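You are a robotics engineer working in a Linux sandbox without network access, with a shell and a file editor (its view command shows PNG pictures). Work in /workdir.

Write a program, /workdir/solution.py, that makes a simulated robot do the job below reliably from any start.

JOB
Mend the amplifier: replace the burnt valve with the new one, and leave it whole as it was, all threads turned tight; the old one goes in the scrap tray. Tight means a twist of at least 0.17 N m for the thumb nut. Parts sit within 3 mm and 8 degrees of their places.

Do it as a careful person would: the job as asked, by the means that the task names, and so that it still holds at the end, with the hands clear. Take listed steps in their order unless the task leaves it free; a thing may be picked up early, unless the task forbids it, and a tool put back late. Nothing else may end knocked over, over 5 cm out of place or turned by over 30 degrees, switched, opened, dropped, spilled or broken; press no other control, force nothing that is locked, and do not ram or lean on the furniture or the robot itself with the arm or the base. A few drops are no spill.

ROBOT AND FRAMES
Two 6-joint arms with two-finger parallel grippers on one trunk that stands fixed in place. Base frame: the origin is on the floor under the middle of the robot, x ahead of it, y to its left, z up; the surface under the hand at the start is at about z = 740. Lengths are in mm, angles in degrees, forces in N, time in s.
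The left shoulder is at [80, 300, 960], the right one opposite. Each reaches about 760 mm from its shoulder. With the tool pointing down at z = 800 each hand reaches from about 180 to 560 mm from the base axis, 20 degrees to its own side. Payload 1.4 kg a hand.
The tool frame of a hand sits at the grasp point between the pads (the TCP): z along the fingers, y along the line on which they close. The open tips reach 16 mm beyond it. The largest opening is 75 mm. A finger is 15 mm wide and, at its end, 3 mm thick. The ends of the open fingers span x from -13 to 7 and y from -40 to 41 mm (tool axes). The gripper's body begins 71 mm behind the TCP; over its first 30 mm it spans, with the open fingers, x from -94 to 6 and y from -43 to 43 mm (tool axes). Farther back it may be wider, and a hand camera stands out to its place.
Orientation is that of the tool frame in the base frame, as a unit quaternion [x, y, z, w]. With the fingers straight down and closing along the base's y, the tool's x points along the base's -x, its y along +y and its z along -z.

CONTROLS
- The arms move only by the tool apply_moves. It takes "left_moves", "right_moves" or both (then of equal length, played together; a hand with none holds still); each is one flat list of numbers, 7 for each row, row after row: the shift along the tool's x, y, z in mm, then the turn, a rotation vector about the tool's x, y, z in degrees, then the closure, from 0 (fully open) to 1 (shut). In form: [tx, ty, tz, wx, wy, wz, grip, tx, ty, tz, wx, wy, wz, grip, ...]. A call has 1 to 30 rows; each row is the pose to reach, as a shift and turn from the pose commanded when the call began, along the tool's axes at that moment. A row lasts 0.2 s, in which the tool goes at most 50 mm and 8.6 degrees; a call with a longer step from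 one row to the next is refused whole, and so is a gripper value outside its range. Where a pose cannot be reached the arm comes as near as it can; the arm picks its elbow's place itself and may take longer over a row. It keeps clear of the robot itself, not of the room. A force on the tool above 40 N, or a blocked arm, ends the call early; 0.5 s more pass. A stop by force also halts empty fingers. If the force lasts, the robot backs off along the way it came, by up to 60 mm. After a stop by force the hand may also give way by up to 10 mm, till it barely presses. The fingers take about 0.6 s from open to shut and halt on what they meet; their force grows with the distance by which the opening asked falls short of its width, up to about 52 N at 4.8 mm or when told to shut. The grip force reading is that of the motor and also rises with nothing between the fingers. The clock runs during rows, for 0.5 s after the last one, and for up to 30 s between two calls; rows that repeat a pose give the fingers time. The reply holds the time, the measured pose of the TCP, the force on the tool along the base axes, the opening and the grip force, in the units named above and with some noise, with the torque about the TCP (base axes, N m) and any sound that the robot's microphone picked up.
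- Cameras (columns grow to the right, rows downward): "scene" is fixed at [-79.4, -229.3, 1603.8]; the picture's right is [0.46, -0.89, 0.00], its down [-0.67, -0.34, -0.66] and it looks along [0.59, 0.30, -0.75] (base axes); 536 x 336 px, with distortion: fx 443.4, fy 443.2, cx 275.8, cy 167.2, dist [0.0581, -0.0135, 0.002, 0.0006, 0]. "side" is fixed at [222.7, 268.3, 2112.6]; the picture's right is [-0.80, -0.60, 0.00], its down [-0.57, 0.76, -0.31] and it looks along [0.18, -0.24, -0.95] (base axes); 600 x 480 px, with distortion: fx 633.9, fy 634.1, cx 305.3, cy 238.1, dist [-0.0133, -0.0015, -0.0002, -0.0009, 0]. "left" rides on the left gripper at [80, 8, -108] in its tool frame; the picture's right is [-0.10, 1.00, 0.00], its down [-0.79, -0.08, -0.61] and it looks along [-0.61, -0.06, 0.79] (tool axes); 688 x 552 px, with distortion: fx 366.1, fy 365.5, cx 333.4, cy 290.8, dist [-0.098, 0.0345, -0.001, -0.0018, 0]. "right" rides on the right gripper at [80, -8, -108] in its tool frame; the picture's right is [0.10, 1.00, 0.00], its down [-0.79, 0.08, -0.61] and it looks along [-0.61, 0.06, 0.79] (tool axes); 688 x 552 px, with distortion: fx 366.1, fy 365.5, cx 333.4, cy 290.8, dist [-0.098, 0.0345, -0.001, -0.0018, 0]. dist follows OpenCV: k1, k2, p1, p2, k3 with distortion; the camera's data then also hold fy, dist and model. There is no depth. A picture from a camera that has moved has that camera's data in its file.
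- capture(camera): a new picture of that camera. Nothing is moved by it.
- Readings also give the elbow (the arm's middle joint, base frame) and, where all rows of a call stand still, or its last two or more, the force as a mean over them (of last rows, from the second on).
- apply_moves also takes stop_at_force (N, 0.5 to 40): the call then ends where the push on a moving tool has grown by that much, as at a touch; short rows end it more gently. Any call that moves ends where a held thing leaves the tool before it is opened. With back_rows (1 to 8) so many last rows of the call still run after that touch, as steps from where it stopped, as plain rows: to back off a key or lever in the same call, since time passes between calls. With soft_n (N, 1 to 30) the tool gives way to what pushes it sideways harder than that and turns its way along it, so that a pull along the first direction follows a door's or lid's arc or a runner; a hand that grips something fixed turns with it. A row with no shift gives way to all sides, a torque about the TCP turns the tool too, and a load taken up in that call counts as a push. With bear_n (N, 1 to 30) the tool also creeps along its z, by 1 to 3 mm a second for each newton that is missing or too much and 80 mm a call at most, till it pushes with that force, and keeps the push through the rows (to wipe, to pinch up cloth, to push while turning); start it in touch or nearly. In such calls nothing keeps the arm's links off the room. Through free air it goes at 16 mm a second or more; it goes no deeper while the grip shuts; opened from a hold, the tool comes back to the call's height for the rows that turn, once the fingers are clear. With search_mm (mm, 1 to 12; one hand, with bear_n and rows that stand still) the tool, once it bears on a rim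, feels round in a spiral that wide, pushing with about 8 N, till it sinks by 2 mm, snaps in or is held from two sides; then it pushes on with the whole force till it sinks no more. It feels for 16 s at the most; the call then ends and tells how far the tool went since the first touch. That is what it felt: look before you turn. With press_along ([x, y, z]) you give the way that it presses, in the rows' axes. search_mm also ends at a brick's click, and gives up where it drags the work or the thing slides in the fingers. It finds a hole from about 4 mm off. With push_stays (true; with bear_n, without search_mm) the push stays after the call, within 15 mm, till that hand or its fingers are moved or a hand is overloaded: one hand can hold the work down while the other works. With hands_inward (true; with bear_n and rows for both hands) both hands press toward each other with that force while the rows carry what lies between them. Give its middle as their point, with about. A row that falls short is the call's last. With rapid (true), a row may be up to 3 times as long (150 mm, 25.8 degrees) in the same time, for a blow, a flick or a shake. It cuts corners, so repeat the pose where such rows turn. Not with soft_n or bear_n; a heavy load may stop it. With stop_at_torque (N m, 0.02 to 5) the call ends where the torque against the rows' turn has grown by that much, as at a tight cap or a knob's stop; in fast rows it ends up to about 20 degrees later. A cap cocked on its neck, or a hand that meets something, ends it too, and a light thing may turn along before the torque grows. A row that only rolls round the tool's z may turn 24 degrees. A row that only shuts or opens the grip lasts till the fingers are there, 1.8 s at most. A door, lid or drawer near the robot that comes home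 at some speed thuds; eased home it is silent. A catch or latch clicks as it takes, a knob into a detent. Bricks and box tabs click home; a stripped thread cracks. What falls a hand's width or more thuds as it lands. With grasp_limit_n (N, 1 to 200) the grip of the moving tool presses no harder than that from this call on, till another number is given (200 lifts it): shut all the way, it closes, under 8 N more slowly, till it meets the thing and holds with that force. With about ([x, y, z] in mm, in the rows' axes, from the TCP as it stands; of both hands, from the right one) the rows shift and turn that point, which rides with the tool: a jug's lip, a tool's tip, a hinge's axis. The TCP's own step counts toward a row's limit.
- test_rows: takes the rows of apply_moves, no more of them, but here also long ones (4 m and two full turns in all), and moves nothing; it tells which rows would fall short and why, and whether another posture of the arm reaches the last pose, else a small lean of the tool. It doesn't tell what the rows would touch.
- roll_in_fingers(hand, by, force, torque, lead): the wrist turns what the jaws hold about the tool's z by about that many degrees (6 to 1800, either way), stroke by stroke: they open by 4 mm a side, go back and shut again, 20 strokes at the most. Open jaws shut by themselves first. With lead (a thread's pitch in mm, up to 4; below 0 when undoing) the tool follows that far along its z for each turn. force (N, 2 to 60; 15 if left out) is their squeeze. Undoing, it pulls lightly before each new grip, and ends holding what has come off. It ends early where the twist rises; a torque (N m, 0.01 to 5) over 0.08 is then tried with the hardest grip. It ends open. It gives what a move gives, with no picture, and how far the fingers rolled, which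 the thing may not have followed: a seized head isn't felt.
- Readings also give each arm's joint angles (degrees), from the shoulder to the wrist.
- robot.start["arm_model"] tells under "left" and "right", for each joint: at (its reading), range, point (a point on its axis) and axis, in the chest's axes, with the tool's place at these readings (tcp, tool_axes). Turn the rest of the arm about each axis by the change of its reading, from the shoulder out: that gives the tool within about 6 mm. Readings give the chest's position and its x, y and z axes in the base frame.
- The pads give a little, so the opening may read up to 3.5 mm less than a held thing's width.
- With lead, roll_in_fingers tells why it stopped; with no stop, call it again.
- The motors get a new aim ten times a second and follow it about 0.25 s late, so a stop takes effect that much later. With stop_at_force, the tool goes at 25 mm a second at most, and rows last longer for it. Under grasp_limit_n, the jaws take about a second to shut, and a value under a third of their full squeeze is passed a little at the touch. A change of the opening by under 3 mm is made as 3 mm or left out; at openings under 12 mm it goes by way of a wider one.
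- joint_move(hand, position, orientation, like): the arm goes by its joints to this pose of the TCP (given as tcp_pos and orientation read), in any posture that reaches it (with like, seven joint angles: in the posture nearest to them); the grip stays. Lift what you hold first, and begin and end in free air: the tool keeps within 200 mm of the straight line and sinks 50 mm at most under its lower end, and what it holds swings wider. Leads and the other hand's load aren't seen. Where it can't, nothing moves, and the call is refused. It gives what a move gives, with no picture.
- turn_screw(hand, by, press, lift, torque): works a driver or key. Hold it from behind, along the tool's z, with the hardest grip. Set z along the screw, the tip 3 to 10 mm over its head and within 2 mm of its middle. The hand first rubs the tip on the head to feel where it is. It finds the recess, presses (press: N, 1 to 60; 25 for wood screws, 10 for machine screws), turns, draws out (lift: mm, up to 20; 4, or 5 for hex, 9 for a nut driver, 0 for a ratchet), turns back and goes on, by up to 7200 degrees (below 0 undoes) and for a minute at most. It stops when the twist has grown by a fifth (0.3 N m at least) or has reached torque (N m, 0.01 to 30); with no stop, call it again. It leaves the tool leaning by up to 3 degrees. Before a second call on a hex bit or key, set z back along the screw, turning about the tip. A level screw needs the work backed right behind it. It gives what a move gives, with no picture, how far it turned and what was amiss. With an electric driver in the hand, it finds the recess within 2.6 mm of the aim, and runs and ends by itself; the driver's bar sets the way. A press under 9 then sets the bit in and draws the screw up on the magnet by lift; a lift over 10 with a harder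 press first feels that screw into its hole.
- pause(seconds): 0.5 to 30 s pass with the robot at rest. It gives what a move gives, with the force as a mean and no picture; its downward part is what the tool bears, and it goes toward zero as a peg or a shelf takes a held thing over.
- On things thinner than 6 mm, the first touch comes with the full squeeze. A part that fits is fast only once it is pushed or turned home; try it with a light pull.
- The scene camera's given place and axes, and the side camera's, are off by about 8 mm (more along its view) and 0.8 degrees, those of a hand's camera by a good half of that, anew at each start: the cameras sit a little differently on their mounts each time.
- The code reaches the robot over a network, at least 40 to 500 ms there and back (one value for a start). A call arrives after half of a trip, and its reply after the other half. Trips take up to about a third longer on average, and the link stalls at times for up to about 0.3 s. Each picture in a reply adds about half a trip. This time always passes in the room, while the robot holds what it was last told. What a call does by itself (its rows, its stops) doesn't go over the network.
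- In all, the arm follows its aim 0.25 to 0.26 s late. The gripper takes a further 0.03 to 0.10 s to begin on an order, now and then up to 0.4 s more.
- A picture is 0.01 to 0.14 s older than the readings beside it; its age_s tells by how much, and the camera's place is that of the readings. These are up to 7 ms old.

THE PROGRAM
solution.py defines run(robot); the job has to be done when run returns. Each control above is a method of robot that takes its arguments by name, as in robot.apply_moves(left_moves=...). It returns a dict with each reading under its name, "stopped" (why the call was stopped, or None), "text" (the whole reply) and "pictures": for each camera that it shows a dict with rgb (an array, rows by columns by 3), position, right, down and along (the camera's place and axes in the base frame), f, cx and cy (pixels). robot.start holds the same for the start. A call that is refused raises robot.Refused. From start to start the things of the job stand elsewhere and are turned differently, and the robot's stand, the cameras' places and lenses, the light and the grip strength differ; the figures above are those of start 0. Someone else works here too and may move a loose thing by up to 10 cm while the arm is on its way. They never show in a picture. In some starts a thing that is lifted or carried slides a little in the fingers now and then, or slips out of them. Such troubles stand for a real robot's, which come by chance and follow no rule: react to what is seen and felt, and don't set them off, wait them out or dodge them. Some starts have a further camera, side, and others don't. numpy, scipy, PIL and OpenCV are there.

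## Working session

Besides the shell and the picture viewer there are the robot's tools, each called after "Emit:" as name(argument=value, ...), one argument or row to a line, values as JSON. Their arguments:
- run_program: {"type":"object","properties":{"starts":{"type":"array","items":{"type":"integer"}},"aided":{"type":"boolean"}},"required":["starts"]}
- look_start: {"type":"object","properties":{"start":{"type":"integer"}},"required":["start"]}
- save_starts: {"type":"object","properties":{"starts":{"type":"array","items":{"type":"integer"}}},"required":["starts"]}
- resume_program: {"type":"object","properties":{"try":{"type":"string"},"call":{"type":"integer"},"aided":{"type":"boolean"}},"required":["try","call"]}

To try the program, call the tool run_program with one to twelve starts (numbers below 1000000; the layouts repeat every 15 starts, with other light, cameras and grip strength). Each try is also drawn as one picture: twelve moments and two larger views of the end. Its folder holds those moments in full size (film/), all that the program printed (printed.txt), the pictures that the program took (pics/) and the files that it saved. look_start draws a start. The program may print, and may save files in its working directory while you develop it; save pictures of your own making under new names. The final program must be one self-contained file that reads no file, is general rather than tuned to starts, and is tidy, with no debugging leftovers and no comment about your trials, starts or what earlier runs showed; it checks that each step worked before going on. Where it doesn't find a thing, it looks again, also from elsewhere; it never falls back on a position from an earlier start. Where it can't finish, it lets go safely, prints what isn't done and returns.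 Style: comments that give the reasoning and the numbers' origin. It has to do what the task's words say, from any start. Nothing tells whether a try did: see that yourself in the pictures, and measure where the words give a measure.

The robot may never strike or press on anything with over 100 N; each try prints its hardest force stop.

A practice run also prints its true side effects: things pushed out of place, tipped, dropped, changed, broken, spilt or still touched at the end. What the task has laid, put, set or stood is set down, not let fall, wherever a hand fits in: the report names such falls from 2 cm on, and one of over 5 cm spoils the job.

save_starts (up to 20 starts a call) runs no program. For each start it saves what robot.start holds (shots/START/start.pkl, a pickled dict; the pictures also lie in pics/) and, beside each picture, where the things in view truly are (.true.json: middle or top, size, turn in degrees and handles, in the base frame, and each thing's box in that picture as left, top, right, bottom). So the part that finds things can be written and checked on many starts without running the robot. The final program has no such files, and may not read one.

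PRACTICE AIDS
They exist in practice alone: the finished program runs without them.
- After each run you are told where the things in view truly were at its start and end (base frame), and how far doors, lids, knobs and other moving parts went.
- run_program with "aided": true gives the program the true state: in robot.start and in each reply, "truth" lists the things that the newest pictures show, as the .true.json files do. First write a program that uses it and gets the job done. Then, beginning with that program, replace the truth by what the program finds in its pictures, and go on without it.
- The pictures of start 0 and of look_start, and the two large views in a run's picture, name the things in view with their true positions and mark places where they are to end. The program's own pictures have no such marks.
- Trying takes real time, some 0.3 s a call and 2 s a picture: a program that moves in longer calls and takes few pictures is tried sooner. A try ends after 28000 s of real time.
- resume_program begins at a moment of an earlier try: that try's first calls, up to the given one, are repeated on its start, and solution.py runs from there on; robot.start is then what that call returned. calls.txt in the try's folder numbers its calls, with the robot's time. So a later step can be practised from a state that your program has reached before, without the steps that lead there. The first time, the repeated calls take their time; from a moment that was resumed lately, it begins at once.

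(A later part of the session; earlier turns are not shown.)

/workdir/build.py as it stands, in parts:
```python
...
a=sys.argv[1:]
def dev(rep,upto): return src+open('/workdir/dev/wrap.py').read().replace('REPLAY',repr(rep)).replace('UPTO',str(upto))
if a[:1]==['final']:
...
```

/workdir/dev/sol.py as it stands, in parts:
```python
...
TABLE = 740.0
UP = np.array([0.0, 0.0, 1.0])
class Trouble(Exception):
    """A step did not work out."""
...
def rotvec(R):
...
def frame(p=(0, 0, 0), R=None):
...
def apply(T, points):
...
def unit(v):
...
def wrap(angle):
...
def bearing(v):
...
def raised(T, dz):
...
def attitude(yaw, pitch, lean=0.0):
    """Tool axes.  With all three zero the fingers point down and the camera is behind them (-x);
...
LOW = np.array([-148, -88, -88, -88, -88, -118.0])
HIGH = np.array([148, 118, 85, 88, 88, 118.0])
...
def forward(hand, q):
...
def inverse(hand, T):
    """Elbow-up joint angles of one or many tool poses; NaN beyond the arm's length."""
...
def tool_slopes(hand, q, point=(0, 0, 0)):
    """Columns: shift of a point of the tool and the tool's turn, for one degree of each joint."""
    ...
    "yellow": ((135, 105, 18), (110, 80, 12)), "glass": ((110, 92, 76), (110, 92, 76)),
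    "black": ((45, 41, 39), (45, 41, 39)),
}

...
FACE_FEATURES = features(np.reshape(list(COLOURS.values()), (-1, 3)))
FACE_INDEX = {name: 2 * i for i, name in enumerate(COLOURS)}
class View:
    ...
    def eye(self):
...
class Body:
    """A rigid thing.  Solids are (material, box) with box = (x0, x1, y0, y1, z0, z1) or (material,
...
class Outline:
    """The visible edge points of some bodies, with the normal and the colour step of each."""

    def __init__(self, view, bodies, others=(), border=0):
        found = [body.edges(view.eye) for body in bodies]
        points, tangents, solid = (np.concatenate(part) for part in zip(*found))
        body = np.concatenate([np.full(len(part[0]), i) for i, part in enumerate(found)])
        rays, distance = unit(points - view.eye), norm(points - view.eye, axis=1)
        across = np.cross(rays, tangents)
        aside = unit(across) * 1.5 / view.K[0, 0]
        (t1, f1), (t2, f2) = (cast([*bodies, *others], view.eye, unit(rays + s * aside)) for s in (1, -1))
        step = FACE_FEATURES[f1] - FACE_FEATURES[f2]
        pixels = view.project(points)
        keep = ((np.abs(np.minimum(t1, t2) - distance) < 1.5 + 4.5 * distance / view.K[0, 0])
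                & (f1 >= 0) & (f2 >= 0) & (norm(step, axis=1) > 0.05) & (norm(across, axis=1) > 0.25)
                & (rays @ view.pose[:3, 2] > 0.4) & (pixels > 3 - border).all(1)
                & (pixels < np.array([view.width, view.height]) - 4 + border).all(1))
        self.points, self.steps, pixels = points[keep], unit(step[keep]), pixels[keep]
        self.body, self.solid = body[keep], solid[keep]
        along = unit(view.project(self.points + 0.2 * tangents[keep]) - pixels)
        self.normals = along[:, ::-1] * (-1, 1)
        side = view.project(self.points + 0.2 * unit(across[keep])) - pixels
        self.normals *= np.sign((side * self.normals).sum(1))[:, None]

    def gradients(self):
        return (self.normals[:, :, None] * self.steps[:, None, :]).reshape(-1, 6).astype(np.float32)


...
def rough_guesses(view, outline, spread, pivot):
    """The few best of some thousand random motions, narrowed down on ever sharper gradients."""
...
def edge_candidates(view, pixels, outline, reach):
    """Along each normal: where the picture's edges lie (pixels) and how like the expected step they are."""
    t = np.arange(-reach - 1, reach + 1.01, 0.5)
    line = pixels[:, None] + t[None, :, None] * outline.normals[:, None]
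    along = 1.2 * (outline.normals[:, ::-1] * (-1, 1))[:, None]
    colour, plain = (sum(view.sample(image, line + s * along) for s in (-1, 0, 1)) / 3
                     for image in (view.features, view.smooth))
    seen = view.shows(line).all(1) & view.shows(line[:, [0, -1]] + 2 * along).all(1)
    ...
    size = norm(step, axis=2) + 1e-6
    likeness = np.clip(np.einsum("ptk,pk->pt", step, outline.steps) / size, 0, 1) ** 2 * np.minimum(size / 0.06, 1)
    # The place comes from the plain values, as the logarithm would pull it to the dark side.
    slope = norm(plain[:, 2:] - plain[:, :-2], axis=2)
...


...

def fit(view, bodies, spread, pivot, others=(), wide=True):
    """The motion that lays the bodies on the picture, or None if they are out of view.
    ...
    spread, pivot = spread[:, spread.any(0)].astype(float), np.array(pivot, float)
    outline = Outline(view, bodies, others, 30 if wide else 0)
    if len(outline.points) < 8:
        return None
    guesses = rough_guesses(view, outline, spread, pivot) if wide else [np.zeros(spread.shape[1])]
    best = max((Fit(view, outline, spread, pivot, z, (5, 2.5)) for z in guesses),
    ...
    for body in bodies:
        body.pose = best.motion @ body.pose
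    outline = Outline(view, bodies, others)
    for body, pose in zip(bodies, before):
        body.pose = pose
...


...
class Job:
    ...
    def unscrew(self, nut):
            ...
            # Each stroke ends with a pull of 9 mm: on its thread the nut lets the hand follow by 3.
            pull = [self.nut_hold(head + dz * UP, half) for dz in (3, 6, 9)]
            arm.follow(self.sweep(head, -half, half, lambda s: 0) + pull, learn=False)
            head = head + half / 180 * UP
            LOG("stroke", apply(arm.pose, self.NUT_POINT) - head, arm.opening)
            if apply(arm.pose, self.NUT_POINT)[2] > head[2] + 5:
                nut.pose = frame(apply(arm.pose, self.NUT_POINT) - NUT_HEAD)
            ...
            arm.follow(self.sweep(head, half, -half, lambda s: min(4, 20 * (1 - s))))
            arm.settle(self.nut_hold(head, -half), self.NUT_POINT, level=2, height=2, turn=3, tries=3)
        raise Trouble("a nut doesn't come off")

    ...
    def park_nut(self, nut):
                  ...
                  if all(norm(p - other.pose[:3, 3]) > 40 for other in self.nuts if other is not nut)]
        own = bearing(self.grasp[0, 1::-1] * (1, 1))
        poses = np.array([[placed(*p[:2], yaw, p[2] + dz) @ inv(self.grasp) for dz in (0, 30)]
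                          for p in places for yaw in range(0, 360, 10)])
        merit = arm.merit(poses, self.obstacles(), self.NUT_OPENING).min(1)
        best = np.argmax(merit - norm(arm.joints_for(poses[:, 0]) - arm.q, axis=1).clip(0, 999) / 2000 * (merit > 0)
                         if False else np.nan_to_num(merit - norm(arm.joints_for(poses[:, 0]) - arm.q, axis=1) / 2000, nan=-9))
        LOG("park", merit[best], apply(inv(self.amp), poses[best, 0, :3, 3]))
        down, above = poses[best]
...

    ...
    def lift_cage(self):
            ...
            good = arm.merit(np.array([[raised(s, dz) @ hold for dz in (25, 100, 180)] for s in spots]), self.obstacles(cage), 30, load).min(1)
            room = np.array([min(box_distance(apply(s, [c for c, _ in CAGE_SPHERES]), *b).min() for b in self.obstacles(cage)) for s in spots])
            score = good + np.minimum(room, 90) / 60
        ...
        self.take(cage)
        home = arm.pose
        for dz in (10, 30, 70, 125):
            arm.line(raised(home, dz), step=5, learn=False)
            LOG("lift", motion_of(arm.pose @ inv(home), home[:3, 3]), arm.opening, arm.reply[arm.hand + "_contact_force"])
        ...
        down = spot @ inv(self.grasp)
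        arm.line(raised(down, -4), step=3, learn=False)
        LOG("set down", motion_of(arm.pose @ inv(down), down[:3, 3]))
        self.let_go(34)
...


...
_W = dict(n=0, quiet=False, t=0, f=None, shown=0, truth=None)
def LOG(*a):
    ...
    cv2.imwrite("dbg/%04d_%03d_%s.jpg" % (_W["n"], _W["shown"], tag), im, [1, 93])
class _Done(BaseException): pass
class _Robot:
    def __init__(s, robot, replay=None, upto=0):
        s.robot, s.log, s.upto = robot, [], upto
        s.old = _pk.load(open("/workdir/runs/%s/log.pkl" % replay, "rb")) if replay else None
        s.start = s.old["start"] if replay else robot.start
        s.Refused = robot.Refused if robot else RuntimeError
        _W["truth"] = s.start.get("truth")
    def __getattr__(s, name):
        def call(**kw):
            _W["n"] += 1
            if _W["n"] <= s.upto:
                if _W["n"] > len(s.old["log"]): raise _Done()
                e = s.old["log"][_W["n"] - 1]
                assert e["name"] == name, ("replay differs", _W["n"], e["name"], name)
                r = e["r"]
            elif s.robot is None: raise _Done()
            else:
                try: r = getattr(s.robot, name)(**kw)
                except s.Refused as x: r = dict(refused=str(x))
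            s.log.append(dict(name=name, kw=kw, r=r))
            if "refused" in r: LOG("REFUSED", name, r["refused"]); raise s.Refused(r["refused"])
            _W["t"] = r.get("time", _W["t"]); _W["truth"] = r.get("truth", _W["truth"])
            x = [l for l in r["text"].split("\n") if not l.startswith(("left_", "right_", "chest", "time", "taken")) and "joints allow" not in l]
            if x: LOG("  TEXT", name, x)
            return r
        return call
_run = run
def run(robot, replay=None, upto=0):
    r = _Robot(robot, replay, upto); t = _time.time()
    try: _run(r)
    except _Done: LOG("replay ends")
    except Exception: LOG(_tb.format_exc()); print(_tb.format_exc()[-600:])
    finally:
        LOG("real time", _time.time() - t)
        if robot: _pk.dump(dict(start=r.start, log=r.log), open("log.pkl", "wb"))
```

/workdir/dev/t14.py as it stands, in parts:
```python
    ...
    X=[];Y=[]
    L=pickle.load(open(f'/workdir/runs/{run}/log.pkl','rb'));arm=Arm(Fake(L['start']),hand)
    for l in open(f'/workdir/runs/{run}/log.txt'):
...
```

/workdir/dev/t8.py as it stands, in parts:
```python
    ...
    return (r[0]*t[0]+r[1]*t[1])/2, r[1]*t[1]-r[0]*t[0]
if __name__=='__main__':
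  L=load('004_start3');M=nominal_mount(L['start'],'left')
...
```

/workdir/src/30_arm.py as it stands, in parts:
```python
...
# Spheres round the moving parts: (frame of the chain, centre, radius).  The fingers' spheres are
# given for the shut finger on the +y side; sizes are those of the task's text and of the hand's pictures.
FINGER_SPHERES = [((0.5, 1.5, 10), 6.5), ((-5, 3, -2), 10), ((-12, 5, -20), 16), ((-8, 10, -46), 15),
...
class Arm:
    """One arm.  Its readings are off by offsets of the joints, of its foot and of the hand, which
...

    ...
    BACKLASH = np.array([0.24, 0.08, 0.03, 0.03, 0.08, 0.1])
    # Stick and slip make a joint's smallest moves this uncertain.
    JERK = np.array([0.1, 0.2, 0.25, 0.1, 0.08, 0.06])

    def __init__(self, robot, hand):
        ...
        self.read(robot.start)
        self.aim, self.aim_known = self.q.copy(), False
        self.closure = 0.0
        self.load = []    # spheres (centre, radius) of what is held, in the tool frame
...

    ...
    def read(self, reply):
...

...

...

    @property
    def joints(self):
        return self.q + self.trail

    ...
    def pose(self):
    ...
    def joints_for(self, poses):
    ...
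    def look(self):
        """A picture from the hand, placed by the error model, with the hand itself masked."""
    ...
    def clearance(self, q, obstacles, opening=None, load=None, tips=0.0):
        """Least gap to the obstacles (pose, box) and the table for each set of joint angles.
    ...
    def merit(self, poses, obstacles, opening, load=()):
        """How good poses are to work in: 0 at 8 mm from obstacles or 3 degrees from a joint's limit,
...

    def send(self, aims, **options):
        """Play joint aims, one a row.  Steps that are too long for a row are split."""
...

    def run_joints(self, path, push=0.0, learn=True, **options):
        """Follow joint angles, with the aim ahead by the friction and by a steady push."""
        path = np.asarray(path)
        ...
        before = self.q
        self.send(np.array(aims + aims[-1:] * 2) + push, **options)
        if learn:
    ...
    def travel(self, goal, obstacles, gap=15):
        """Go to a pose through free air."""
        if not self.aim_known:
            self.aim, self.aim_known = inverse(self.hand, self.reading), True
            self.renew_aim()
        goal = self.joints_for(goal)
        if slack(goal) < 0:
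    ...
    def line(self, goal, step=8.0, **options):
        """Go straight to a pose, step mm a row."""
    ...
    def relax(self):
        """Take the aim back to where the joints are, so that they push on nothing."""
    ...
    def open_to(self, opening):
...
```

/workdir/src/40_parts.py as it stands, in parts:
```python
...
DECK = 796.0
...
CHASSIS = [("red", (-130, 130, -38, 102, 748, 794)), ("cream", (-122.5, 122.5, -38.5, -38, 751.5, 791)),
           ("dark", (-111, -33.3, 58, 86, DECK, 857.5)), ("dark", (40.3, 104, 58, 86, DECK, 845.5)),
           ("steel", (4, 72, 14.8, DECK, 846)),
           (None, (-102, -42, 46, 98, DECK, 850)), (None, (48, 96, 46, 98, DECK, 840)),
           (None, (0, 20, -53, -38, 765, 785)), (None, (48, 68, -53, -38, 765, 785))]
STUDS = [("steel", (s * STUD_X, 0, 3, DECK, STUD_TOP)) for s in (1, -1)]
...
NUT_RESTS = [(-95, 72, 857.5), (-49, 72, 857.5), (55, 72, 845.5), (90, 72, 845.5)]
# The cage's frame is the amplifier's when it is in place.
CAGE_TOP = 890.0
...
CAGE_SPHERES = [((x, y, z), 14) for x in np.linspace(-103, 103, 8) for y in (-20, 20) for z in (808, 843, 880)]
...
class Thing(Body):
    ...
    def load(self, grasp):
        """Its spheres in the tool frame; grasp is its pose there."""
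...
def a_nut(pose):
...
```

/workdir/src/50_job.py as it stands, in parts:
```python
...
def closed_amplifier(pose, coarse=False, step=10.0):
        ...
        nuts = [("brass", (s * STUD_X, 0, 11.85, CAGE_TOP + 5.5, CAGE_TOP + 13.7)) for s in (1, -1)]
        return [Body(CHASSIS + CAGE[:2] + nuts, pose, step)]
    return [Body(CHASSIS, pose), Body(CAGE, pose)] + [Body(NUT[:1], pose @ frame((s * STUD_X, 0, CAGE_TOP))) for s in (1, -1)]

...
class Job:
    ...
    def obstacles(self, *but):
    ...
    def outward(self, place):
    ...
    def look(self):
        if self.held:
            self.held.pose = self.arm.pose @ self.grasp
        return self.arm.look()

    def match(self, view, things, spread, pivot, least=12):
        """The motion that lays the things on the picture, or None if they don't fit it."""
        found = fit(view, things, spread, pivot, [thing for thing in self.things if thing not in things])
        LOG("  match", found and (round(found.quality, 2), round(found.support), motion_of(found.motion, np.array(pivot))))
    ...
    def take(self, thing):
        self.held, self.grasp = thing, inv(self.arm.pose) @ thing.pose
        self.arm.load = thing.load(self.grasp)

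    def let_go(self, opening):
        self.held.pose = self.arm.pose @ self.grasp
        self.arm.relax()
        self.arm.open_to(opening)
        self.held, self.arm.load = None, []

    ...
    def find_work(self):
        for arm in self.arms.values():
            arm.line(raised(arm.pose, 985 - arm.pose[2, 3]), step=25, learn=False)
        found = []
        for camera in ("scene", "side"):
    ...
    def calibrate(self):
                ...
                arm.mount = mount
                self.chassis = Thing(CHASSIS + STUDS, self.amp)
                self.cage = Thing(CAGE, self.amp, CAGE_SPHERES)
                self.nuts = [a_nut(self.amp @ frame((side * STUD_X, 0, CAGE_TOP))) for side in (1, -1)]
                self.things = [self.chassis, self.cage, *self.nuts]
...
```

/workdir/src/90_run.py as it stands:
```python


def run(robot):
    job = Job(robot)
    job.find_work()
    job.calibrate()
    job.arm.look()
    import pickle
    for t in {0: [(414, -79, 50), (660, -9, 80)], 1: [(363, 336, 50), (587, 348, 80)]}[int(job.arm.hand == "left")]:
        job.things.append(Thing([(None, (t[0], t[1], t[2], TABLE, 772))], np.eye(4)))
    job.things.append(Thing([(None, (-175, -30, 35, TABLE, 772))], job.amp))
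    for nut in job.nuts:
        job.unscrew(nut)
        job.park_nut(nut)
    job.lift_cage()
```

View /workdir/v/a.png

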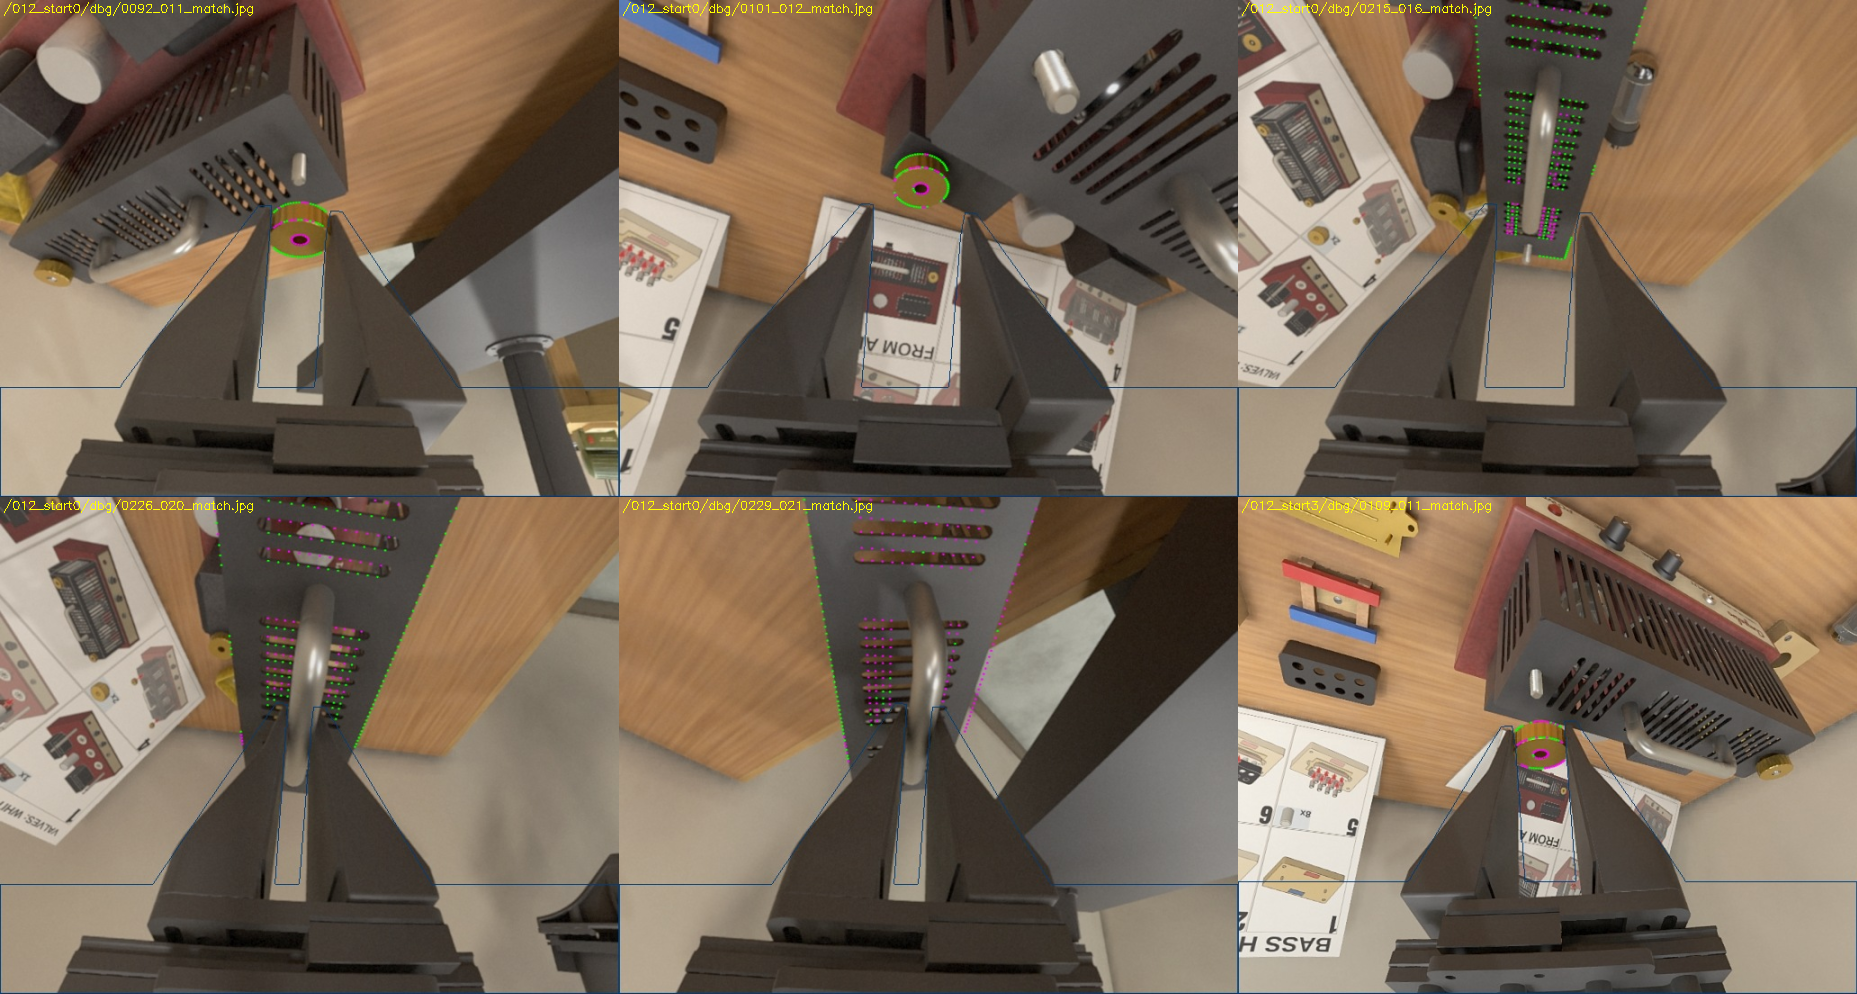

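```bash
cd /workdir && ls -la --time-style=full-iso runs/012_start0/log.txt runs/012_start3/log.txt runs/012_start0/dbg/0008* runs/012_start3/dbg/000* | cut -c30-; cat > dev/pic.py <<'E'
"""pic.py RUN call[:x0,y0,x1,y1] ... -> v/a.png (raw pictures from log.pkl, crops scaled to 620 wide)"""
import sys,pickle,cv2,numpy as np
def getpic(run,n,_c={}):
    if run not in _c:_c[run]=pickle.load(open(f'/workdir/runs/{run}/log.pkl','rb'))
    return list(_c[run]['log'][n-1]['r']['pictures'].values())[0]
if __name__=='__main__':
    ims=[];run=None
    for a in sys.argv[1:]:
        if '_start' in a: run=a;continue
        n,*c=a.split(':');im=getpic(run,int(n))['rgb'][...,::-1]
        if c: x0,y0,x1,y1=map(int,c[0].split(','));im=im[y0:y1,x0:x1]
        im=cv2.resize(im,None,fx=620/im.shape[1],fy=620/im.shape[1],interpolation=cv2.INTER_CUBIC)
        im=cv2.LUT(im,(255*(np.arange(256)/255)**.7).astype(np.uint8));cv2.putText(im,a,(3,14),0,.5,(0,255,255));ims.append(im)
    h=max(i.shape[0] for i in ims);ims=[np.pad(i,((0,h-i.shape[0]),(0,0),(0,0))) for i in ims];c=min(3,len(ims))
    while len(ims)%c: ims.append(0*ims[0])
    cv2.imwrite('/workdir/v/a.png',np.vstack([np.hstack(ims[i:i+c]) for i in range(0,len(ims),c)]))
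E
python3 dev/pic.py 012_start0 92:280,160,390,300 101:280,140,390,280 101:430,30,540,170
```

```text
69 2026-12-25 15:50:48.522928342 +0000 runs/012_start0/dbg/0008_001_cal.jpg
75 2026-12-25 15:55:41.246481795 +0000 runs/012_start0/log.txt
49 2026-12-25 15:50:44.983610753 +0000 runs/012_start3/dbg/0007_001_cal.jpg
17 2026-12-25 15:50:46.686874862 +0000 runs/012_start3/dbg/0009_002_cal.jpg
95 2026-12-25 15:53:12.612315714 +0000 runs/012_start3/log.txt
```

View /workdir/v/a.png

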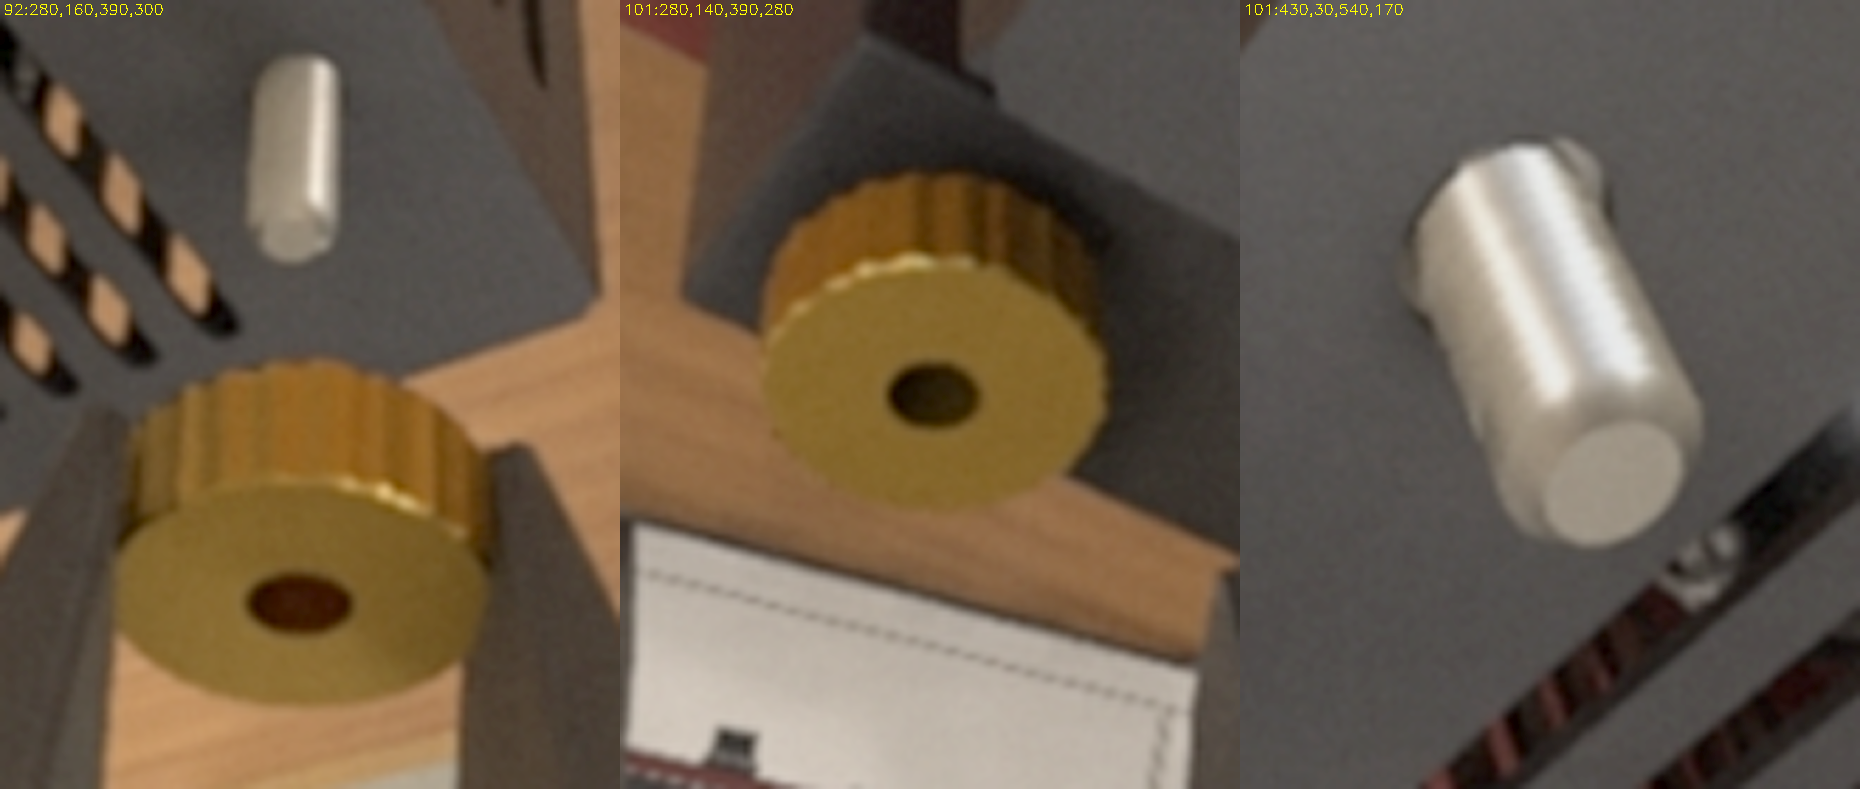

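```bash
cd /workdir
python3 - <<'E'
s=open('/workdir/dev/wrap.py').read()
a=s.index("class _Done")
s=s[:a]+'''class _Done(BaseException): pass
class _Robot:
    def __init__(s, robot, replay=None):
        s.robot, s.log = robot, []
        s.old = _pk.load(open("/workdir/runs/%s/log.pkl" % replay, "rb")) if replay else None
        s.start = s.old["start"] if replay else robot.start
        s.Refused = robot.Refused if robot else RuntimeError
        _W["truth"] = s.start.get("truth")
    def __getattr__(s, name):
        def call(**kw):
            _W["n"] += 1
            if s.robot is None:
                if _W["n"] > len(s.old["log"]): raise _Done()
                e = s.old["log"][_W["n"] - 1]
                if e["name"] != name: LOG("replay differs", e["name"], name); raise _Done()
                r = e["r"]
            else:
                try: r = getattr(s.robot, name)(**kw)
                except s.Refused as x: r = dict(refused=str(x))
            s.log.append(dict(name=name, kw=kw, r=r))
            if "refused" in r: LOG("REFUSED", name, r["refused"]); raise s.Refused(r["refused"])
            _W["t"] = r.get("time", _W["t"]); _W["truth"] = r.get("truth", _W["truth"])
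            x = [l for l in r["text"].split("\\n") if not l.startswith(("left_", "right_", "chest", "time", "taken")) and "joints allow" not in l]
            if x: LOG("  TEXT", name, x)
            return r
        return call
def _freeze(job):
    seen = {}
    def f(x):
        if isinstance(x, (Arm, Thing)):
            if id(x) not in seen:
                seen[id(x)] = None
                seen[id(x)] = (type(x).__name__, {k: f(v) for k, v in x.__dict__.items() if k not in ("robot", "fixed_edges")})
            return ("@", id(x))
        if isinstance(x, list): return [f(v) for v in x]
        if isinstance(x, dict): return {k: f(v) for k, v in x.items() if k != "pictures"}
        return x
    return dict(job=f({k: v for k, v in job.__dict__.items() if k != "robot"}), seen=seen, n=_W["n"])
def _thaw(job, st):
    objs = {i: Arm(job.robot, d["hand"]) if c == "Arm" else make(d["name"], d["pose"]) if d["name"] in MODELS else Thing(d["name"], d["pose"], d["solids"]) for i, (c, d) in st["seen"].items()}
    def f(x):
        if isinstance(x, tuple) and len(x) == 2 and isinstance(x[0], str) and x[0] == "@": return objs[x[1]]
        if isinstance(x, list): return [f(v) for v in x]
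        if isinstance(x, dict): return {k: f(v) for k, v in x.items()}
        return x
    for i, (c, d) in st["seen"].items(): objs[i].__dict__.update({k: f(v) for k, v in d.items() if k not in ("solids", "spheres", "step", "weight")})
    job.__dict__.update(f(st["job"])); _W["n"] = st["n"]
_run, _steps = run, Job.steps
def run(robot, replay=REPLAY, first=UPTO):
    r = _Robot(robot, replay); t = _time.time()
    def steps(job):
        def marked(k, name, step):
            def go():
                if k not in done:
                    done.add(k); _pk.dump(_freeze(job), open("state_%d.pkl" % k, "wb")); LOG("STEP", k, name, "call", _W["n"], "real", _time.time() - t)
                try: step()
                except Trouble: LOG(_tb.format_exc()[-700:]); raise
            return name, go
        if replay and first:
            _thaw(job, _pk.load(open("/workdir/runs/%s/state_%d.pkl" % (replay, first), "rb"))); r.log = r.old["log"][:_W["n"]]
        done = set()
        return [marked(k, *s) for k, s in enumerate(_steps(job))][first:LAST]
    Job.steps = steps
    try: _run(r)
    except _Done: LOG("replay ends")
    except Exception: LOG(_tb.format_exc()); print(_tb.format_exc()[-600:])
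    finally:
        LOG("real time", _time.time() - t)
        if robot: _pk.dump(dict(start=r.start, log=r.log), open("log.pkl", "wb"))
'''
open('/workdir/dev/wrap.py','w').write(s)
open('/workdir/build.py','w').write('''"""build.py [RUN K [LAST]] -> dev solution.py (restoring RUN's state before step K; RUN '-' = none); build.py final ; build.py off RUN K -> offline replay in /workdir/off"""
import sys,glob,ast,os,shutil,pickle
src=''.join(open(f).read() for f in sorted(glob.glob('/workdir/src/*.py')))
a=sys.argv[1:]
def dev(rep,k,last=99): return src+open('/workdir/dev/wrap.py').read().replace('REPLAY',repr(rep)).replace('UPTO',str(k)).replace('LAST',str(last))
if a[:1]==['final']:
    lines=src.split('\\n');drop=set()
    for n in ast.walk(ast.parse(src)):
        if isinstance(n,ast.Expr) and isinstance(n.value,ast.Call) and getattr(n.value.func,'id','') in('LOG','SHOW'): drop|=set(range(n.lineno-1,n.end_lineno))
    out='\\n'.join(l for i,l in enumerate(lines) if i not in drop);ast.parse(out);assert 'TRUTH' not in out
    open('/workdir/solution.py','w').write(out)
elif a[:1]==['off']:
    shutil.rmtree('/workdir/off',ignore_errors=True);os.makedirs('/workdir/off');os.chdir('/workdir/off')
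    open('off.py','w').write(dev(a[1],int(a[2]) if a[2:] else 0));import runpy;runpy.run_path('off.py')['run'](None)
else:
    rep=a[0] if a and a[0]!='-' else None
    open('/workdir/solution.py','w').write(dev(rep,int(a[1]) if a else 0,int(a[2]) if a[2:] else 99))
    if rep: print('resume',rep,'call',pickle.load(open('/workdir/runs/%s/state_%s.pkl'%(rep,a[1]),'rb'))['n'])
open('/workdir/dev/sol.py','w').write(dev(None,0))
''')

s=open('/workdir/src/30_arm.py').read()
s=s.replace('''    # Stick and slip''','''    # N m for a radian between aim and joint; they agree with the sag under the cage's weight.
    STIFFNESS = np.array([80, 80, 80, 10, 10, 10.0])
    # Stick and slip''')
s=s.replace('''        self.aim, self.aim_known = self.q.copy(), False
        self.closure''','''        self.aim, self.sent = self.q.copy(), None    # sent: the aim with the effort, if it is known
        self.effort = np.zeros(3), np.zeros(3)       # force that the tool is to exert, and where in it
        self.closure''')
a=s.index("    def send(");b=s.index("    @property\n    def middle")
s=s[:a]+'''    def with_effort(self, aim):
        """The joints are springs: set off from the aim by this much, they exert the effort."""
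        force, point = self.effort
        torques = np.degrees(tool_slopes(self.hand, aim, point)[:3]).T @ force / 1000
        return np.clip(aim + np.degrees(torques / self.STIFFNESS), LOW + 0.6, HIGH - 0.6)

    def send(self, aims, **options):
        """Play joint aims, one a row.  Steps that are too long for a row are split."""
        if self.sent is None:
            self.renew_aim()
        poses, last = [], self.sent
        for aim in map(self.with_effort, aims):
            count = 1
            while True:
                part = forward(self.hand, np.linspace(last, aim, count + 1))
                steps = inv(part[:-1]) @ part[1:]
                if norm(steps[:, :3, 3], axis=1).max() < 40 and norm(rotvec(steps), axis=1).max() < 8.3:
                    break
                count += 1
            poses += list(part[1:])
            last = aim
        origin = forward(self.hand, self.sent)
        for first in range(0, len(poses), 30):
            steps = inv(origin) @ np.array(poses[first:first + 30])
            rows = np.c_[steps[:, :3, 3], rotvec(steps), np.full(len(steps), self.closure)]
            self.read(self.robot.apply_moves(**{self.hand + "_moves": rows.ravel().tolist()}, **options))
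            origin = poses[first:first + 30][-1]
            if self.reply["stopped"] or "out of reach" in self.reply["text"]:
                self.aim, self.sent = self.q.copy(), None
                raise Trouble("the arm stopped: %s" % (self.reply["stopped"] or "out of reach"))
        self.aim, self.sent = aims[-1], last

    def renew_aim(self):
        """Rows count from the last aim, which is unknown at the start and after a stop: set it anew."""
        here = forward(self.hand, self.q)
        self.sent = self.q.copy()
        self.read(self.robot.joint_move(hand=self.hand, position=here[:3, 3].tolist(),
                                        orientation=Rotation.from_matrix(here[:3, :3]).as_quat().tolist(),
                                        like=self.reply[self.hand + "_joint angles"]))

'''+s[b:]
s=s.replace('''        if not self.aim_known:
            self.aim, self.aim_known = inverse(self.hand, self.reading), True
            self.renew_aim()
''','')
s=s.replace("def run_joints(self, path, push=0.0, learn=True, **options):","def run_joints(self, path, learn=True, **options):").replace("with the aim ahead by the friction and by a steady push.","with the aim ahead by the friction.")
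s=s.replace("np.array(aims + aims[-1:] * 2) + push,","aims + aims[-1:] * 2,")
open('/workdir/src/30_arm.py','w').write(s)

s=open('/workdir/src/20_vision.py').read()
s=s.replace('''    "black": ((45, 41, 39), (45, 41, 39)),
''','''    "black": ((45, 41, 39), (45, 41, 39)), "bore": ((60, 40, 12), (60, 40, 12)),
''')
s=s.replace('''    """The visible edge points of some bodies, with the normal and the colour step of each."""

    def __init__(self, view, bodies, others=(), border=0):''','''    """The visible edge points of some bodies, with the normal and the colour step of each.
    aloft: what lies behind them need not be the table, it may as well be pale or dark."""

    def __init__(self, view, bodies, others=(), border=0, aloft=False):''')
s=s.replace('''        self.body, self.solid = body[keep], solid[keep]
''','''        self.body, self.solid = body[keep], solid[keep]
        self.rivals = []
        for face in (FACE_INDEX["white"], FACE_INDEX["black"]) if aloft else ():
            rival = (FACE_FEATURES[np.where(f1, f1, face)] - FACE_FEATURES[np.where(f2, f2, face)])[keep]
            self.rivals.append(unit(rival) * (norm(rival, axis=1, keepdims=True) > 0.2))
''')
s=s.replace('''    likeness = np.clip(np.einsum("ptk,pk->pt", step, outline.steps) / size, 0, 1) ** 2 * np.minimum(size / 0.06, 1)
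''','''    cosine = np.einsum("ptk,rpk->rpt", step, [outline.steps, *outline.rivals]).max(0) / size
    likeness = np.clip(cosine, 0, 1) ** 2 * np.minimum(size / 0.06, 1)
''')
s=s.replace("def fit(view, bodies, spread, pivot, others=(), wide=True):","def fit(view, bodies, spread, pivot, others=(), aloft=False):")
s=s.replace("outline = Outline(view, bodies, others, 30 if wide else 0)","outline = Outline(view, bodies, others, 30, aloft)")
s=s.replace("guesses = rough_guesses(view, outline, spread, pivot) if wide else [np.zeros(spread.shape[1])]","guesses = rough_guesses(view, outline, spread, pivot) + [np.zeros(spread.shape[1])]")
s=s.replace("    outline = Outline(view, bodies, others)\n","    outline = Outline(view, bodies, others, 0, aloft)\n")
open('/workdir/src/20_vision.py','w').write(s)

s=open('/workdir/src/40_parts.py').read()
a=s.index("# The cage's frame")
s=s[:a]+'''# The cage's frame is the amplifier's when it is in place.  There its slots are black; elsewhere the
# table shows through them.
CAGE_TOP = 890.0
HANDLE = np.array([0, 0, 918.0])
CAGE = [("dark", (-113, 113, -31, 31, DECK, CAGE_TOP)), (None, (-45, 45, -5.5, 5.5, CAGE_TOP, 924))]
SLOTS = [(s * x - 1.8, s * x + 1.8, -19, 19, CAGE_TOP, CAGE_TOP + 0.1)
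         for s in (-1, 1) for x in (4, 12, 20, 28, 52, 60, 68, 76, 84)]
# A nut's frame is at the foot of its hub.
NUT = [("brass", (0, 0, 11.85, 5.5, 13.7)), ("bore", (0, 0, 3.25, 13.7, 13.8))]
NUT_HEAD = np.array([0, 0, 10.5])

# Solids, the spheres that stand for them while they are carried, spacing of edge points, weight.
MODELS = {
    "chassis": (CHASSIS + STUDS, [], 3.0, 0),
    "cage": (CAGE + [("slot", slot) for slot in SLOTS],
             [((x, y, z), 14) for x in np.linspace(-103, 103, 8) for y in (-20, 20) for z in (808, 843, 880)], 3.0, 2.85),
    "lifted cage": (CAGE + [("hole", slot) for slot in SLOTS],
             [((x, y, z), 14) for x in np.linspace(-103, 103, 8) for y in (-20, 20) for z in (808, 843, 880)], 3.0, 2.85),
    "nut": (NUT, [((0, 0, 9), 12)], 1.5, 0.3),
}


class Thing(Body):
    """A body that the arm has to keep clear of."""

    def __init__(self, name, pose, solids, spheres=(), step=3.0, weight=0.0):
        super().__init__(solids, pose, step)
        self.name, self.spheres, self.weight = name, spheres, weight

    def boxes(self):
        sizes = [s if len(s) == 6 else (s[0] - s[2], s[0] + s[2], s[1] - s[2], s[1] + s[2], s[3], s[4])
                 for _, s in self.solids]
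        return [(self.pose, s) for s in sizes if s[5] - s[4] > 1]

    def load(self, grasp):
        """Its spheres in the tool frame; grasp is its pose there."""
        return [(apply(grasp, centre), radius) for centre, radius in self.spheres]


def make(name, pose):
    return Thing(name, pose, *MODELS[name])
'''
open('/workdir/src/40_parts.py','w').write(s)

s=open('/workdir/src/50_job.py').read()
s=s.replace("CAGE[:2] + nuts","CAGE + nuts").replace("Body(CAGE, pose)]",'make("cage", pose)]')
s=s.replace("Thing(CHASSIS + STUDS, self.amp)",'make("chassis", self.amp)').replace("Thing(CAGE, self.amp, CAGE_SPHERES)",'make("cage", self.amp)').replace("a_nut(self.amp",'make("nut", self.amp')
s=s.replace("[thing for thing in self.things if thing not in things])","[thing for thing in self.things if thing not in things],\n                    aloft=self.held in things)")
s=s.replace('''        self.arm.load = thing.load(self.grasp)
''','''        self.arm.load = thing.load(self.grasp)
        self.arm.effort = thing.weight * UP, np.mean([centre for centre, _ in self.arm.load], 0)

    def press(self, force):
        """From the next move on, push the held thing down instead of bearing its weight."""
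        self.arm.effort = -force * UP, self.arm.effort[1]
''')
s=s.replace('''        self.held.pose = self.arm.pose @ self.grasp
        self.arm.relax()
''','''        self.held.pose = self.arm.pose @ self.grasp
        self.press(0)
        self.arm.relax()
''')
s=s.replace('''            arm.line(raised(arm.pose, 985 - arm.pose[2, 3]), step=25, learn=False)
''','''            arm.sent = arm.q    # unknown, but near enough for a move that is a plain shift
            arm.line(raised(arm.pose, 985 - arm.pose[2, 3]), step=25, learn=False)
            arm.sent = None
''')
open('/workdir/src/50_job.py','w').write(s)

s=open('/workdir/src/60_nuts.py').read()
s=s.replace('''            pull = [self''','''            low = apply(arm.pose, self.NUT_POINT)[2]
            head[2], nominal = low, head[2]
            pull = [self''')
s=s.replace('''            head = head + half / 180 * UP
''','''            head[2] = nominal + half / 180
''')
s=s.replace("[2] > head[2] + 5:","[2] > low + 5:").replace("level=2, height=2, turn=3, tries=3","level=2, height=3, turn=3, tries=3")
s=s.replace("        own = bearing(self.grasp[0, 1::-1] * (1, 1))\n","")
a=s.index("        best = np.argmax(merit - norm");b=s.index('        LOG("park"')
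s=s[:a]+"        best = np.nanargmax(merit - norm(arm.joints_for(poses[:, 0]) - arm.q, axis=1) / 2000)\n"+s[b:]
s=s.replace("[c for c, _ in CAGE_SPHERES]","[c for c, _ in cage.spheres]")
s=s.replace('''        home = arm.pose
''','''        home = arm.pose
        cage.__dict__.update(make("lifted cage", cage.pose).__dict__)
''')
s=s.replace('''        arm.line(raised(down, -4), step=3, learn=False)
''','''        arm.line(raised(down, 4), step=4, learn=False)
        self.press(1)
        arm.line(down, step=1.5, learn=False)
''')
s+='''
    def fake(self):
        self.arm.look()
        for t in {0: [(414, -79, 50), (660, -9, 80)], 1: [(363, 336, 50), (587, 348, 80)]}[int(self.arm.hand == "left")]:
            self.things.append(Thing("x", np.eye(4), [(None, (t[0], t[1], t[2], TABLE, 772))]))
        self.things.append(Thing("x", self.amp, [(None, (-175, -30, 35, TABLE, 772))]))

    def view_from(self, target, distance, count, seed=0):
        arm, rng = self.arm, np.random.default_rng(seed)
        poses = []
        for _ in range(3000):
            R = attitude(self.outward(target) + rng.uniform(-115, 115), rng.uniform(-30, 45), rng.uniform(-35, 35)) @ arm.mount[:3, :3]
            poses.append(frame(target - distance * unit(R @ (0, -0.42, 1)), R) @ inv(arm.mount))
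        poses = np.array(poses)
        poses = poses[arm.merit(poses, self.obstacles(), 75) >= 1]
        poses = poses[arm.clearance(arm.joints_for(poses), self.obstacles(), 75) > 25]
        eyes = (poses @ arm.mount)[:, :3, 3]
        taken = [int(eyes[:, 2].argmax())]
        while len(taken) < count:
            taken.append(int(np.min(norm(eyes[:, None] - eyes[taken], axis=2), 1).argmax()))
        for i in sorted(taken, key=lambda i: arm.joints_for(poses[i])[5]):
            arm.travel(poses[i], self.obstacles())
            view = arm.look()
            _pk.dump(view.pose, open("pose_%d.pkl" % _W["n"], "wb"))
            LOG("picture", apply(inv(self.amp), view.eye))

    def explore(self):
        self.arm.open_to(75)
        self.view_from(apply(self.amp, (0, 0, 825)), 190, 6)
        self.view_from(apply(self.amp, (-175, -30, 760)), 190, 4)
        self.view_from(np.array([(414, -79, 755), (363, 336, 755)][self.arm.hand == "left"], float), 180, 5)
        self.view_from(np.array([(660, -9, 755), (587, 348, 755)][self.arm.hand == "left"], float), 240, 3)

    def steps(self):
        return [("find", self.find_work), ("calibrate", self.calibrate), ("fake", self.fake)] + [
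            ("nut", lambda k=k, f=f: f(self.nuts[k])) for k in (0, 1) for f in (self.unscrew, self.park_nut)] + [
            ("cage", self.lift_cage), ("explore", self.explore), ("end", lambda: None)]
'''
open('/workdir/src/60_nuts.py','w').write(s)
open('/workdir/src/90_run.py','w').write('''

def run(robot):
    job = Job(robot)
    for name, step in job.steps():
        step()
''')
E
python3 build.py
```

```text
(no output)
```

Emit:
run_program(
  starts=[0,3],
  aided=true,
)

```text
start 0: the program ran to its end; ended at 517 s after 197 calls; force stops 0; side effects: amp cage is still touched; picture: runs/013_start0/film.png
truly, at the start (base frame, mm): valve cage middle [425.0, -170.0, 860.0], turned -135.0 degrees; preamp valve middle [467.0, -128.0, 821.0], turned -135.0 degrees; new valve middle [414.0, -79.0, 755.0], turned 144.0 degrees; rectifier valve middle [383.0, -213.0, 826.0], turned -135.0 degrees; thumb nut middle [496.0, -99.0, 897.0], turned -135.0 degrees; thumb nut middle [354.0, -242.0, 897.0], turned -135.0 degrees; burnt valve middle [425.0, -170.0, 831.0], turned -135.0 degrees; amp scrap top [660.0, -9.0, 744.0], turned 168.0 degrees; amplifier chassis middle [448.0, -193.0, 822.0], turned -135.0 degrees; amplifier tone knob middle [352.0, -180.0, 775.0], turned to -135.0 degrees (shut -135.0, open 135.0); red bar magnet middle [319.0, -401.0, 752.0], turned -135.0 degrees; blue bar magnet middle [349.0, -431.0, 752.0], turned -135.0 degrees; brass base plate middle [270.0, -352.0, 760.0], turned -135.0 degrees; amplifier volume knob middle [386.0, -146.0, 775.0], turned to -135.0 degrees (shut -135.0, open 135.0); bass pickup cover middle [395.0, -482.0, 750.0], turned -135.0 degrees; cream bobbin middle [163.0, -441.0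, 746.0], turned -135.0 degrees
truly, at the end (base frame, mm): valve cage middle [424.0, -171.0, 865.0], turned -135.0 degrees; preamp valve middle [467.0, -128.0, 821.0], turned -135.0 degrees; new valve middle [414.0, -79.0, 755.0], turned 144.0 degrees; rectifier valve middle [383.0, -213.0, 826.0], turned -135.0 degrees; thumb nut middle [544.0, -155.0, 865.0], turned 176.0 degrees; thumb nut middle [414.0, -284.0, 853.0], turned -91.0 degrees; burnt valve middle [425.0, -170.0, 831.0], turned -135.0 degrees; amp scrap top [660.0, -9.0, 744.0], turned 168.0 degrees; amplifier chassis middle [448.0, -193.0, 822.0], turned -135.0 degrees; amplifier volume knob middle [386.0, -146.0, 775.0], turned to -135.0 degrees (shut -135.0, open 135.0); amplifier tone knob middle [352.0, -180.0, 775.0], turned to -135.0 degrees (shut -135.0, open 135.0); brass base plate middle [270.0, -352.0, 760.0], turned -135.0 degrees; red bar magnet middle [319.0, -401.0, 752.0], turned -135.0 degrees; leaflet middle [709.0, -285.0, 873.0], turned -124.0 degrees; blue bar magnet middle [349.0, -431.0, 752.0], turned -135.0 degrees; scrap tray middle [660.0, -9.0, 753.0], turned 168.0 degrees
truly, parts that move: amplifier tone knob turns from -135 (shut) to 135 (open) degrees: -135 at the start, -135 to -135 on the way, -135 at the end; amplifier volume knob turns from -135 (shut) to 135 (open) degrees: -135 at the start, -135 to -135 on the way, -135 at the end
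Traceback (most recent call last):
  File "solution.py", line 1305, in run
    try: _run(r)
         ~~~~^^^
  File "solution.py", line 1220, in run
    step()
    ~~~~^^
  File "solution.py", line 1297, in go
    try: step()
         ~~~~^^
  File "solution.py", line 1163, in lift_cage
    self.check_grasp([1.5, 1.5, 1.5, 2, 2, 1], HANDLE)
    ~~~~~~~~~~~~~~~~^^^^^^^^^^^^^^^^^^^^^^^^^^^^^^^^^^
  File "solution.py", line 1104, in check_grasp
    raise Trouble("the thing is not in the fingers as it should be")
<run_path>.Trouble: the thing is not in the fingers as it should be

start 3: the program ran to its end; ended at 560 s after 205 calls; force stops 0; side effects: amp cage is still touched; picture: runs/013_start3/film.png
truly, at the start (base frame, mm): valve cage middle [471.0, 130.0, 860.0], turned -90.0 degrees; preamp valve middle [471.0, 190.0, 821.0], turned -90.0 degrees; new valve middle [363.0, 336.0, 755.0], turned -65.0 degrees; rectifier valve middle [471.0, 70.0, 826.0], turned -90.0 degrees; thumb nut middle [471.0, 231.0, 897.0], turned -90.0 degrees; thumb nut middle [471.0, 29.0, 897.0], turned -90.0 degrees; burnt valve middle [471.0, 130.0, 831.0], turned -90.0 degrees; amp scrap top [587.0, 348.0, 744.0], turned -104.0 degrees; black bobbin middle [477.0, -364.0, 746.0], turned -90.0 degrees; cream bobbin middle [477.0, -246.0, 746.0], turned -90.0 degrees; amplifier volume knob middle [426.0, 120.0, 775.0], turned to -135.0 degrees (shut -135.0, open 135.0); amplifier chassis middle [503.0, 130.0, 822.0], turned -90.0 degrees; scrap tray middle [587.0, 348.0, 753.0], turned -104.0 degrees; brass base plate middle [490.0, -108.0, 760.0], turned -90.0 degrees; amplifier tone knob middle [426.0, 72.0, 775.0], turned to -135.0 degrees (shut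 -135.0, open 135.0); red bar magnet middle [559.0, -108.0, 752.0], turned -90.0 degrees
truly, at the end (base frame, mm): valve cage middle [470.0, 130.0, 867.0], turned -90.0 degrees; preamp valve middle [471.0, 190.0, 821.0], turned -90.0 degrees; new valve middle [363.0, 336.0, 755.0], turned -65.0 degrees; rectifier valve middle [471.0, 70.0, 826.0], turned -90.0 degrees; thumb nut middle [543.0, 179.0, 865.0], turned 10.0 degrees; thumb nut middle [546.0, 76.0, 853.0], turned -71.0 degrees; burnt valve middle [471.0, 130.0, 831.0], turned -90.0 degrees; amplifier chassis middle [503.0, 130.0, 822.0], turned -90.0 degrees; amplifier volume knob middle [426.0, 120.0, 775.0], turned to -135.0 degrees (shut -135.0, open 135.0); amplifier tone knob middle [426.0, 72.0, 775.0], turned to -135.0 degrees (shut -135.0, open 135.0); cream bobbin middle [477.0, -246.0, 746.0], turned -90.0 degrees; black bobbin middle [477.0, -364.0, 746.0], turned -90.0 degrees; brass base plate middle [490.0, -108.0, 760.0], turned -90.0 degrees; scrap tray middle [587.0, 348.0, 753.0], turned -104.0 degrees; red bar magnet middle [559.0, -108.0, 752.0], turned -90.0 degrees; blue bar magnet middle [601.0, -108.0, 752.0], turned -90.0 degrees
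truly, parts that move: amplifier volume knob turns from -135 (shut) to 135 (open) degrees: -135 at the start, -135 to -135 on the way, -135 at the end; amplifier tone knob turns from -135 (shut) to 135 (open) degrees: -135 at the start, -135 to -135 on the way, -135 at the end
Traceback (most recent call last):
  File "solution.py", line 1305, in run
    try: _run(r)
         ~~~~^^^
  File "solution.py", line 1220, in run
    step()
    ~~~~^^
  File "solution.py", line 1297, in go
    try: step()
         ~~~~^^
  File "solution.py", line 1163, in lift_cage
    self.check_grasp([1.5, 1.5, 1.5, 2, 2, 1], HANDLE)
    ~~~~~~~~~~~~~~~~^^^^^^^^^^^^^^^^^^^^^^^^^^^^^^^^^^
  File "solution.py", line 1104, in check_grasp
    raise Trouble("the thing is not in the fingers as it should be")
<run_path>.Trouble: the thing is not in the fingers as it should be
```

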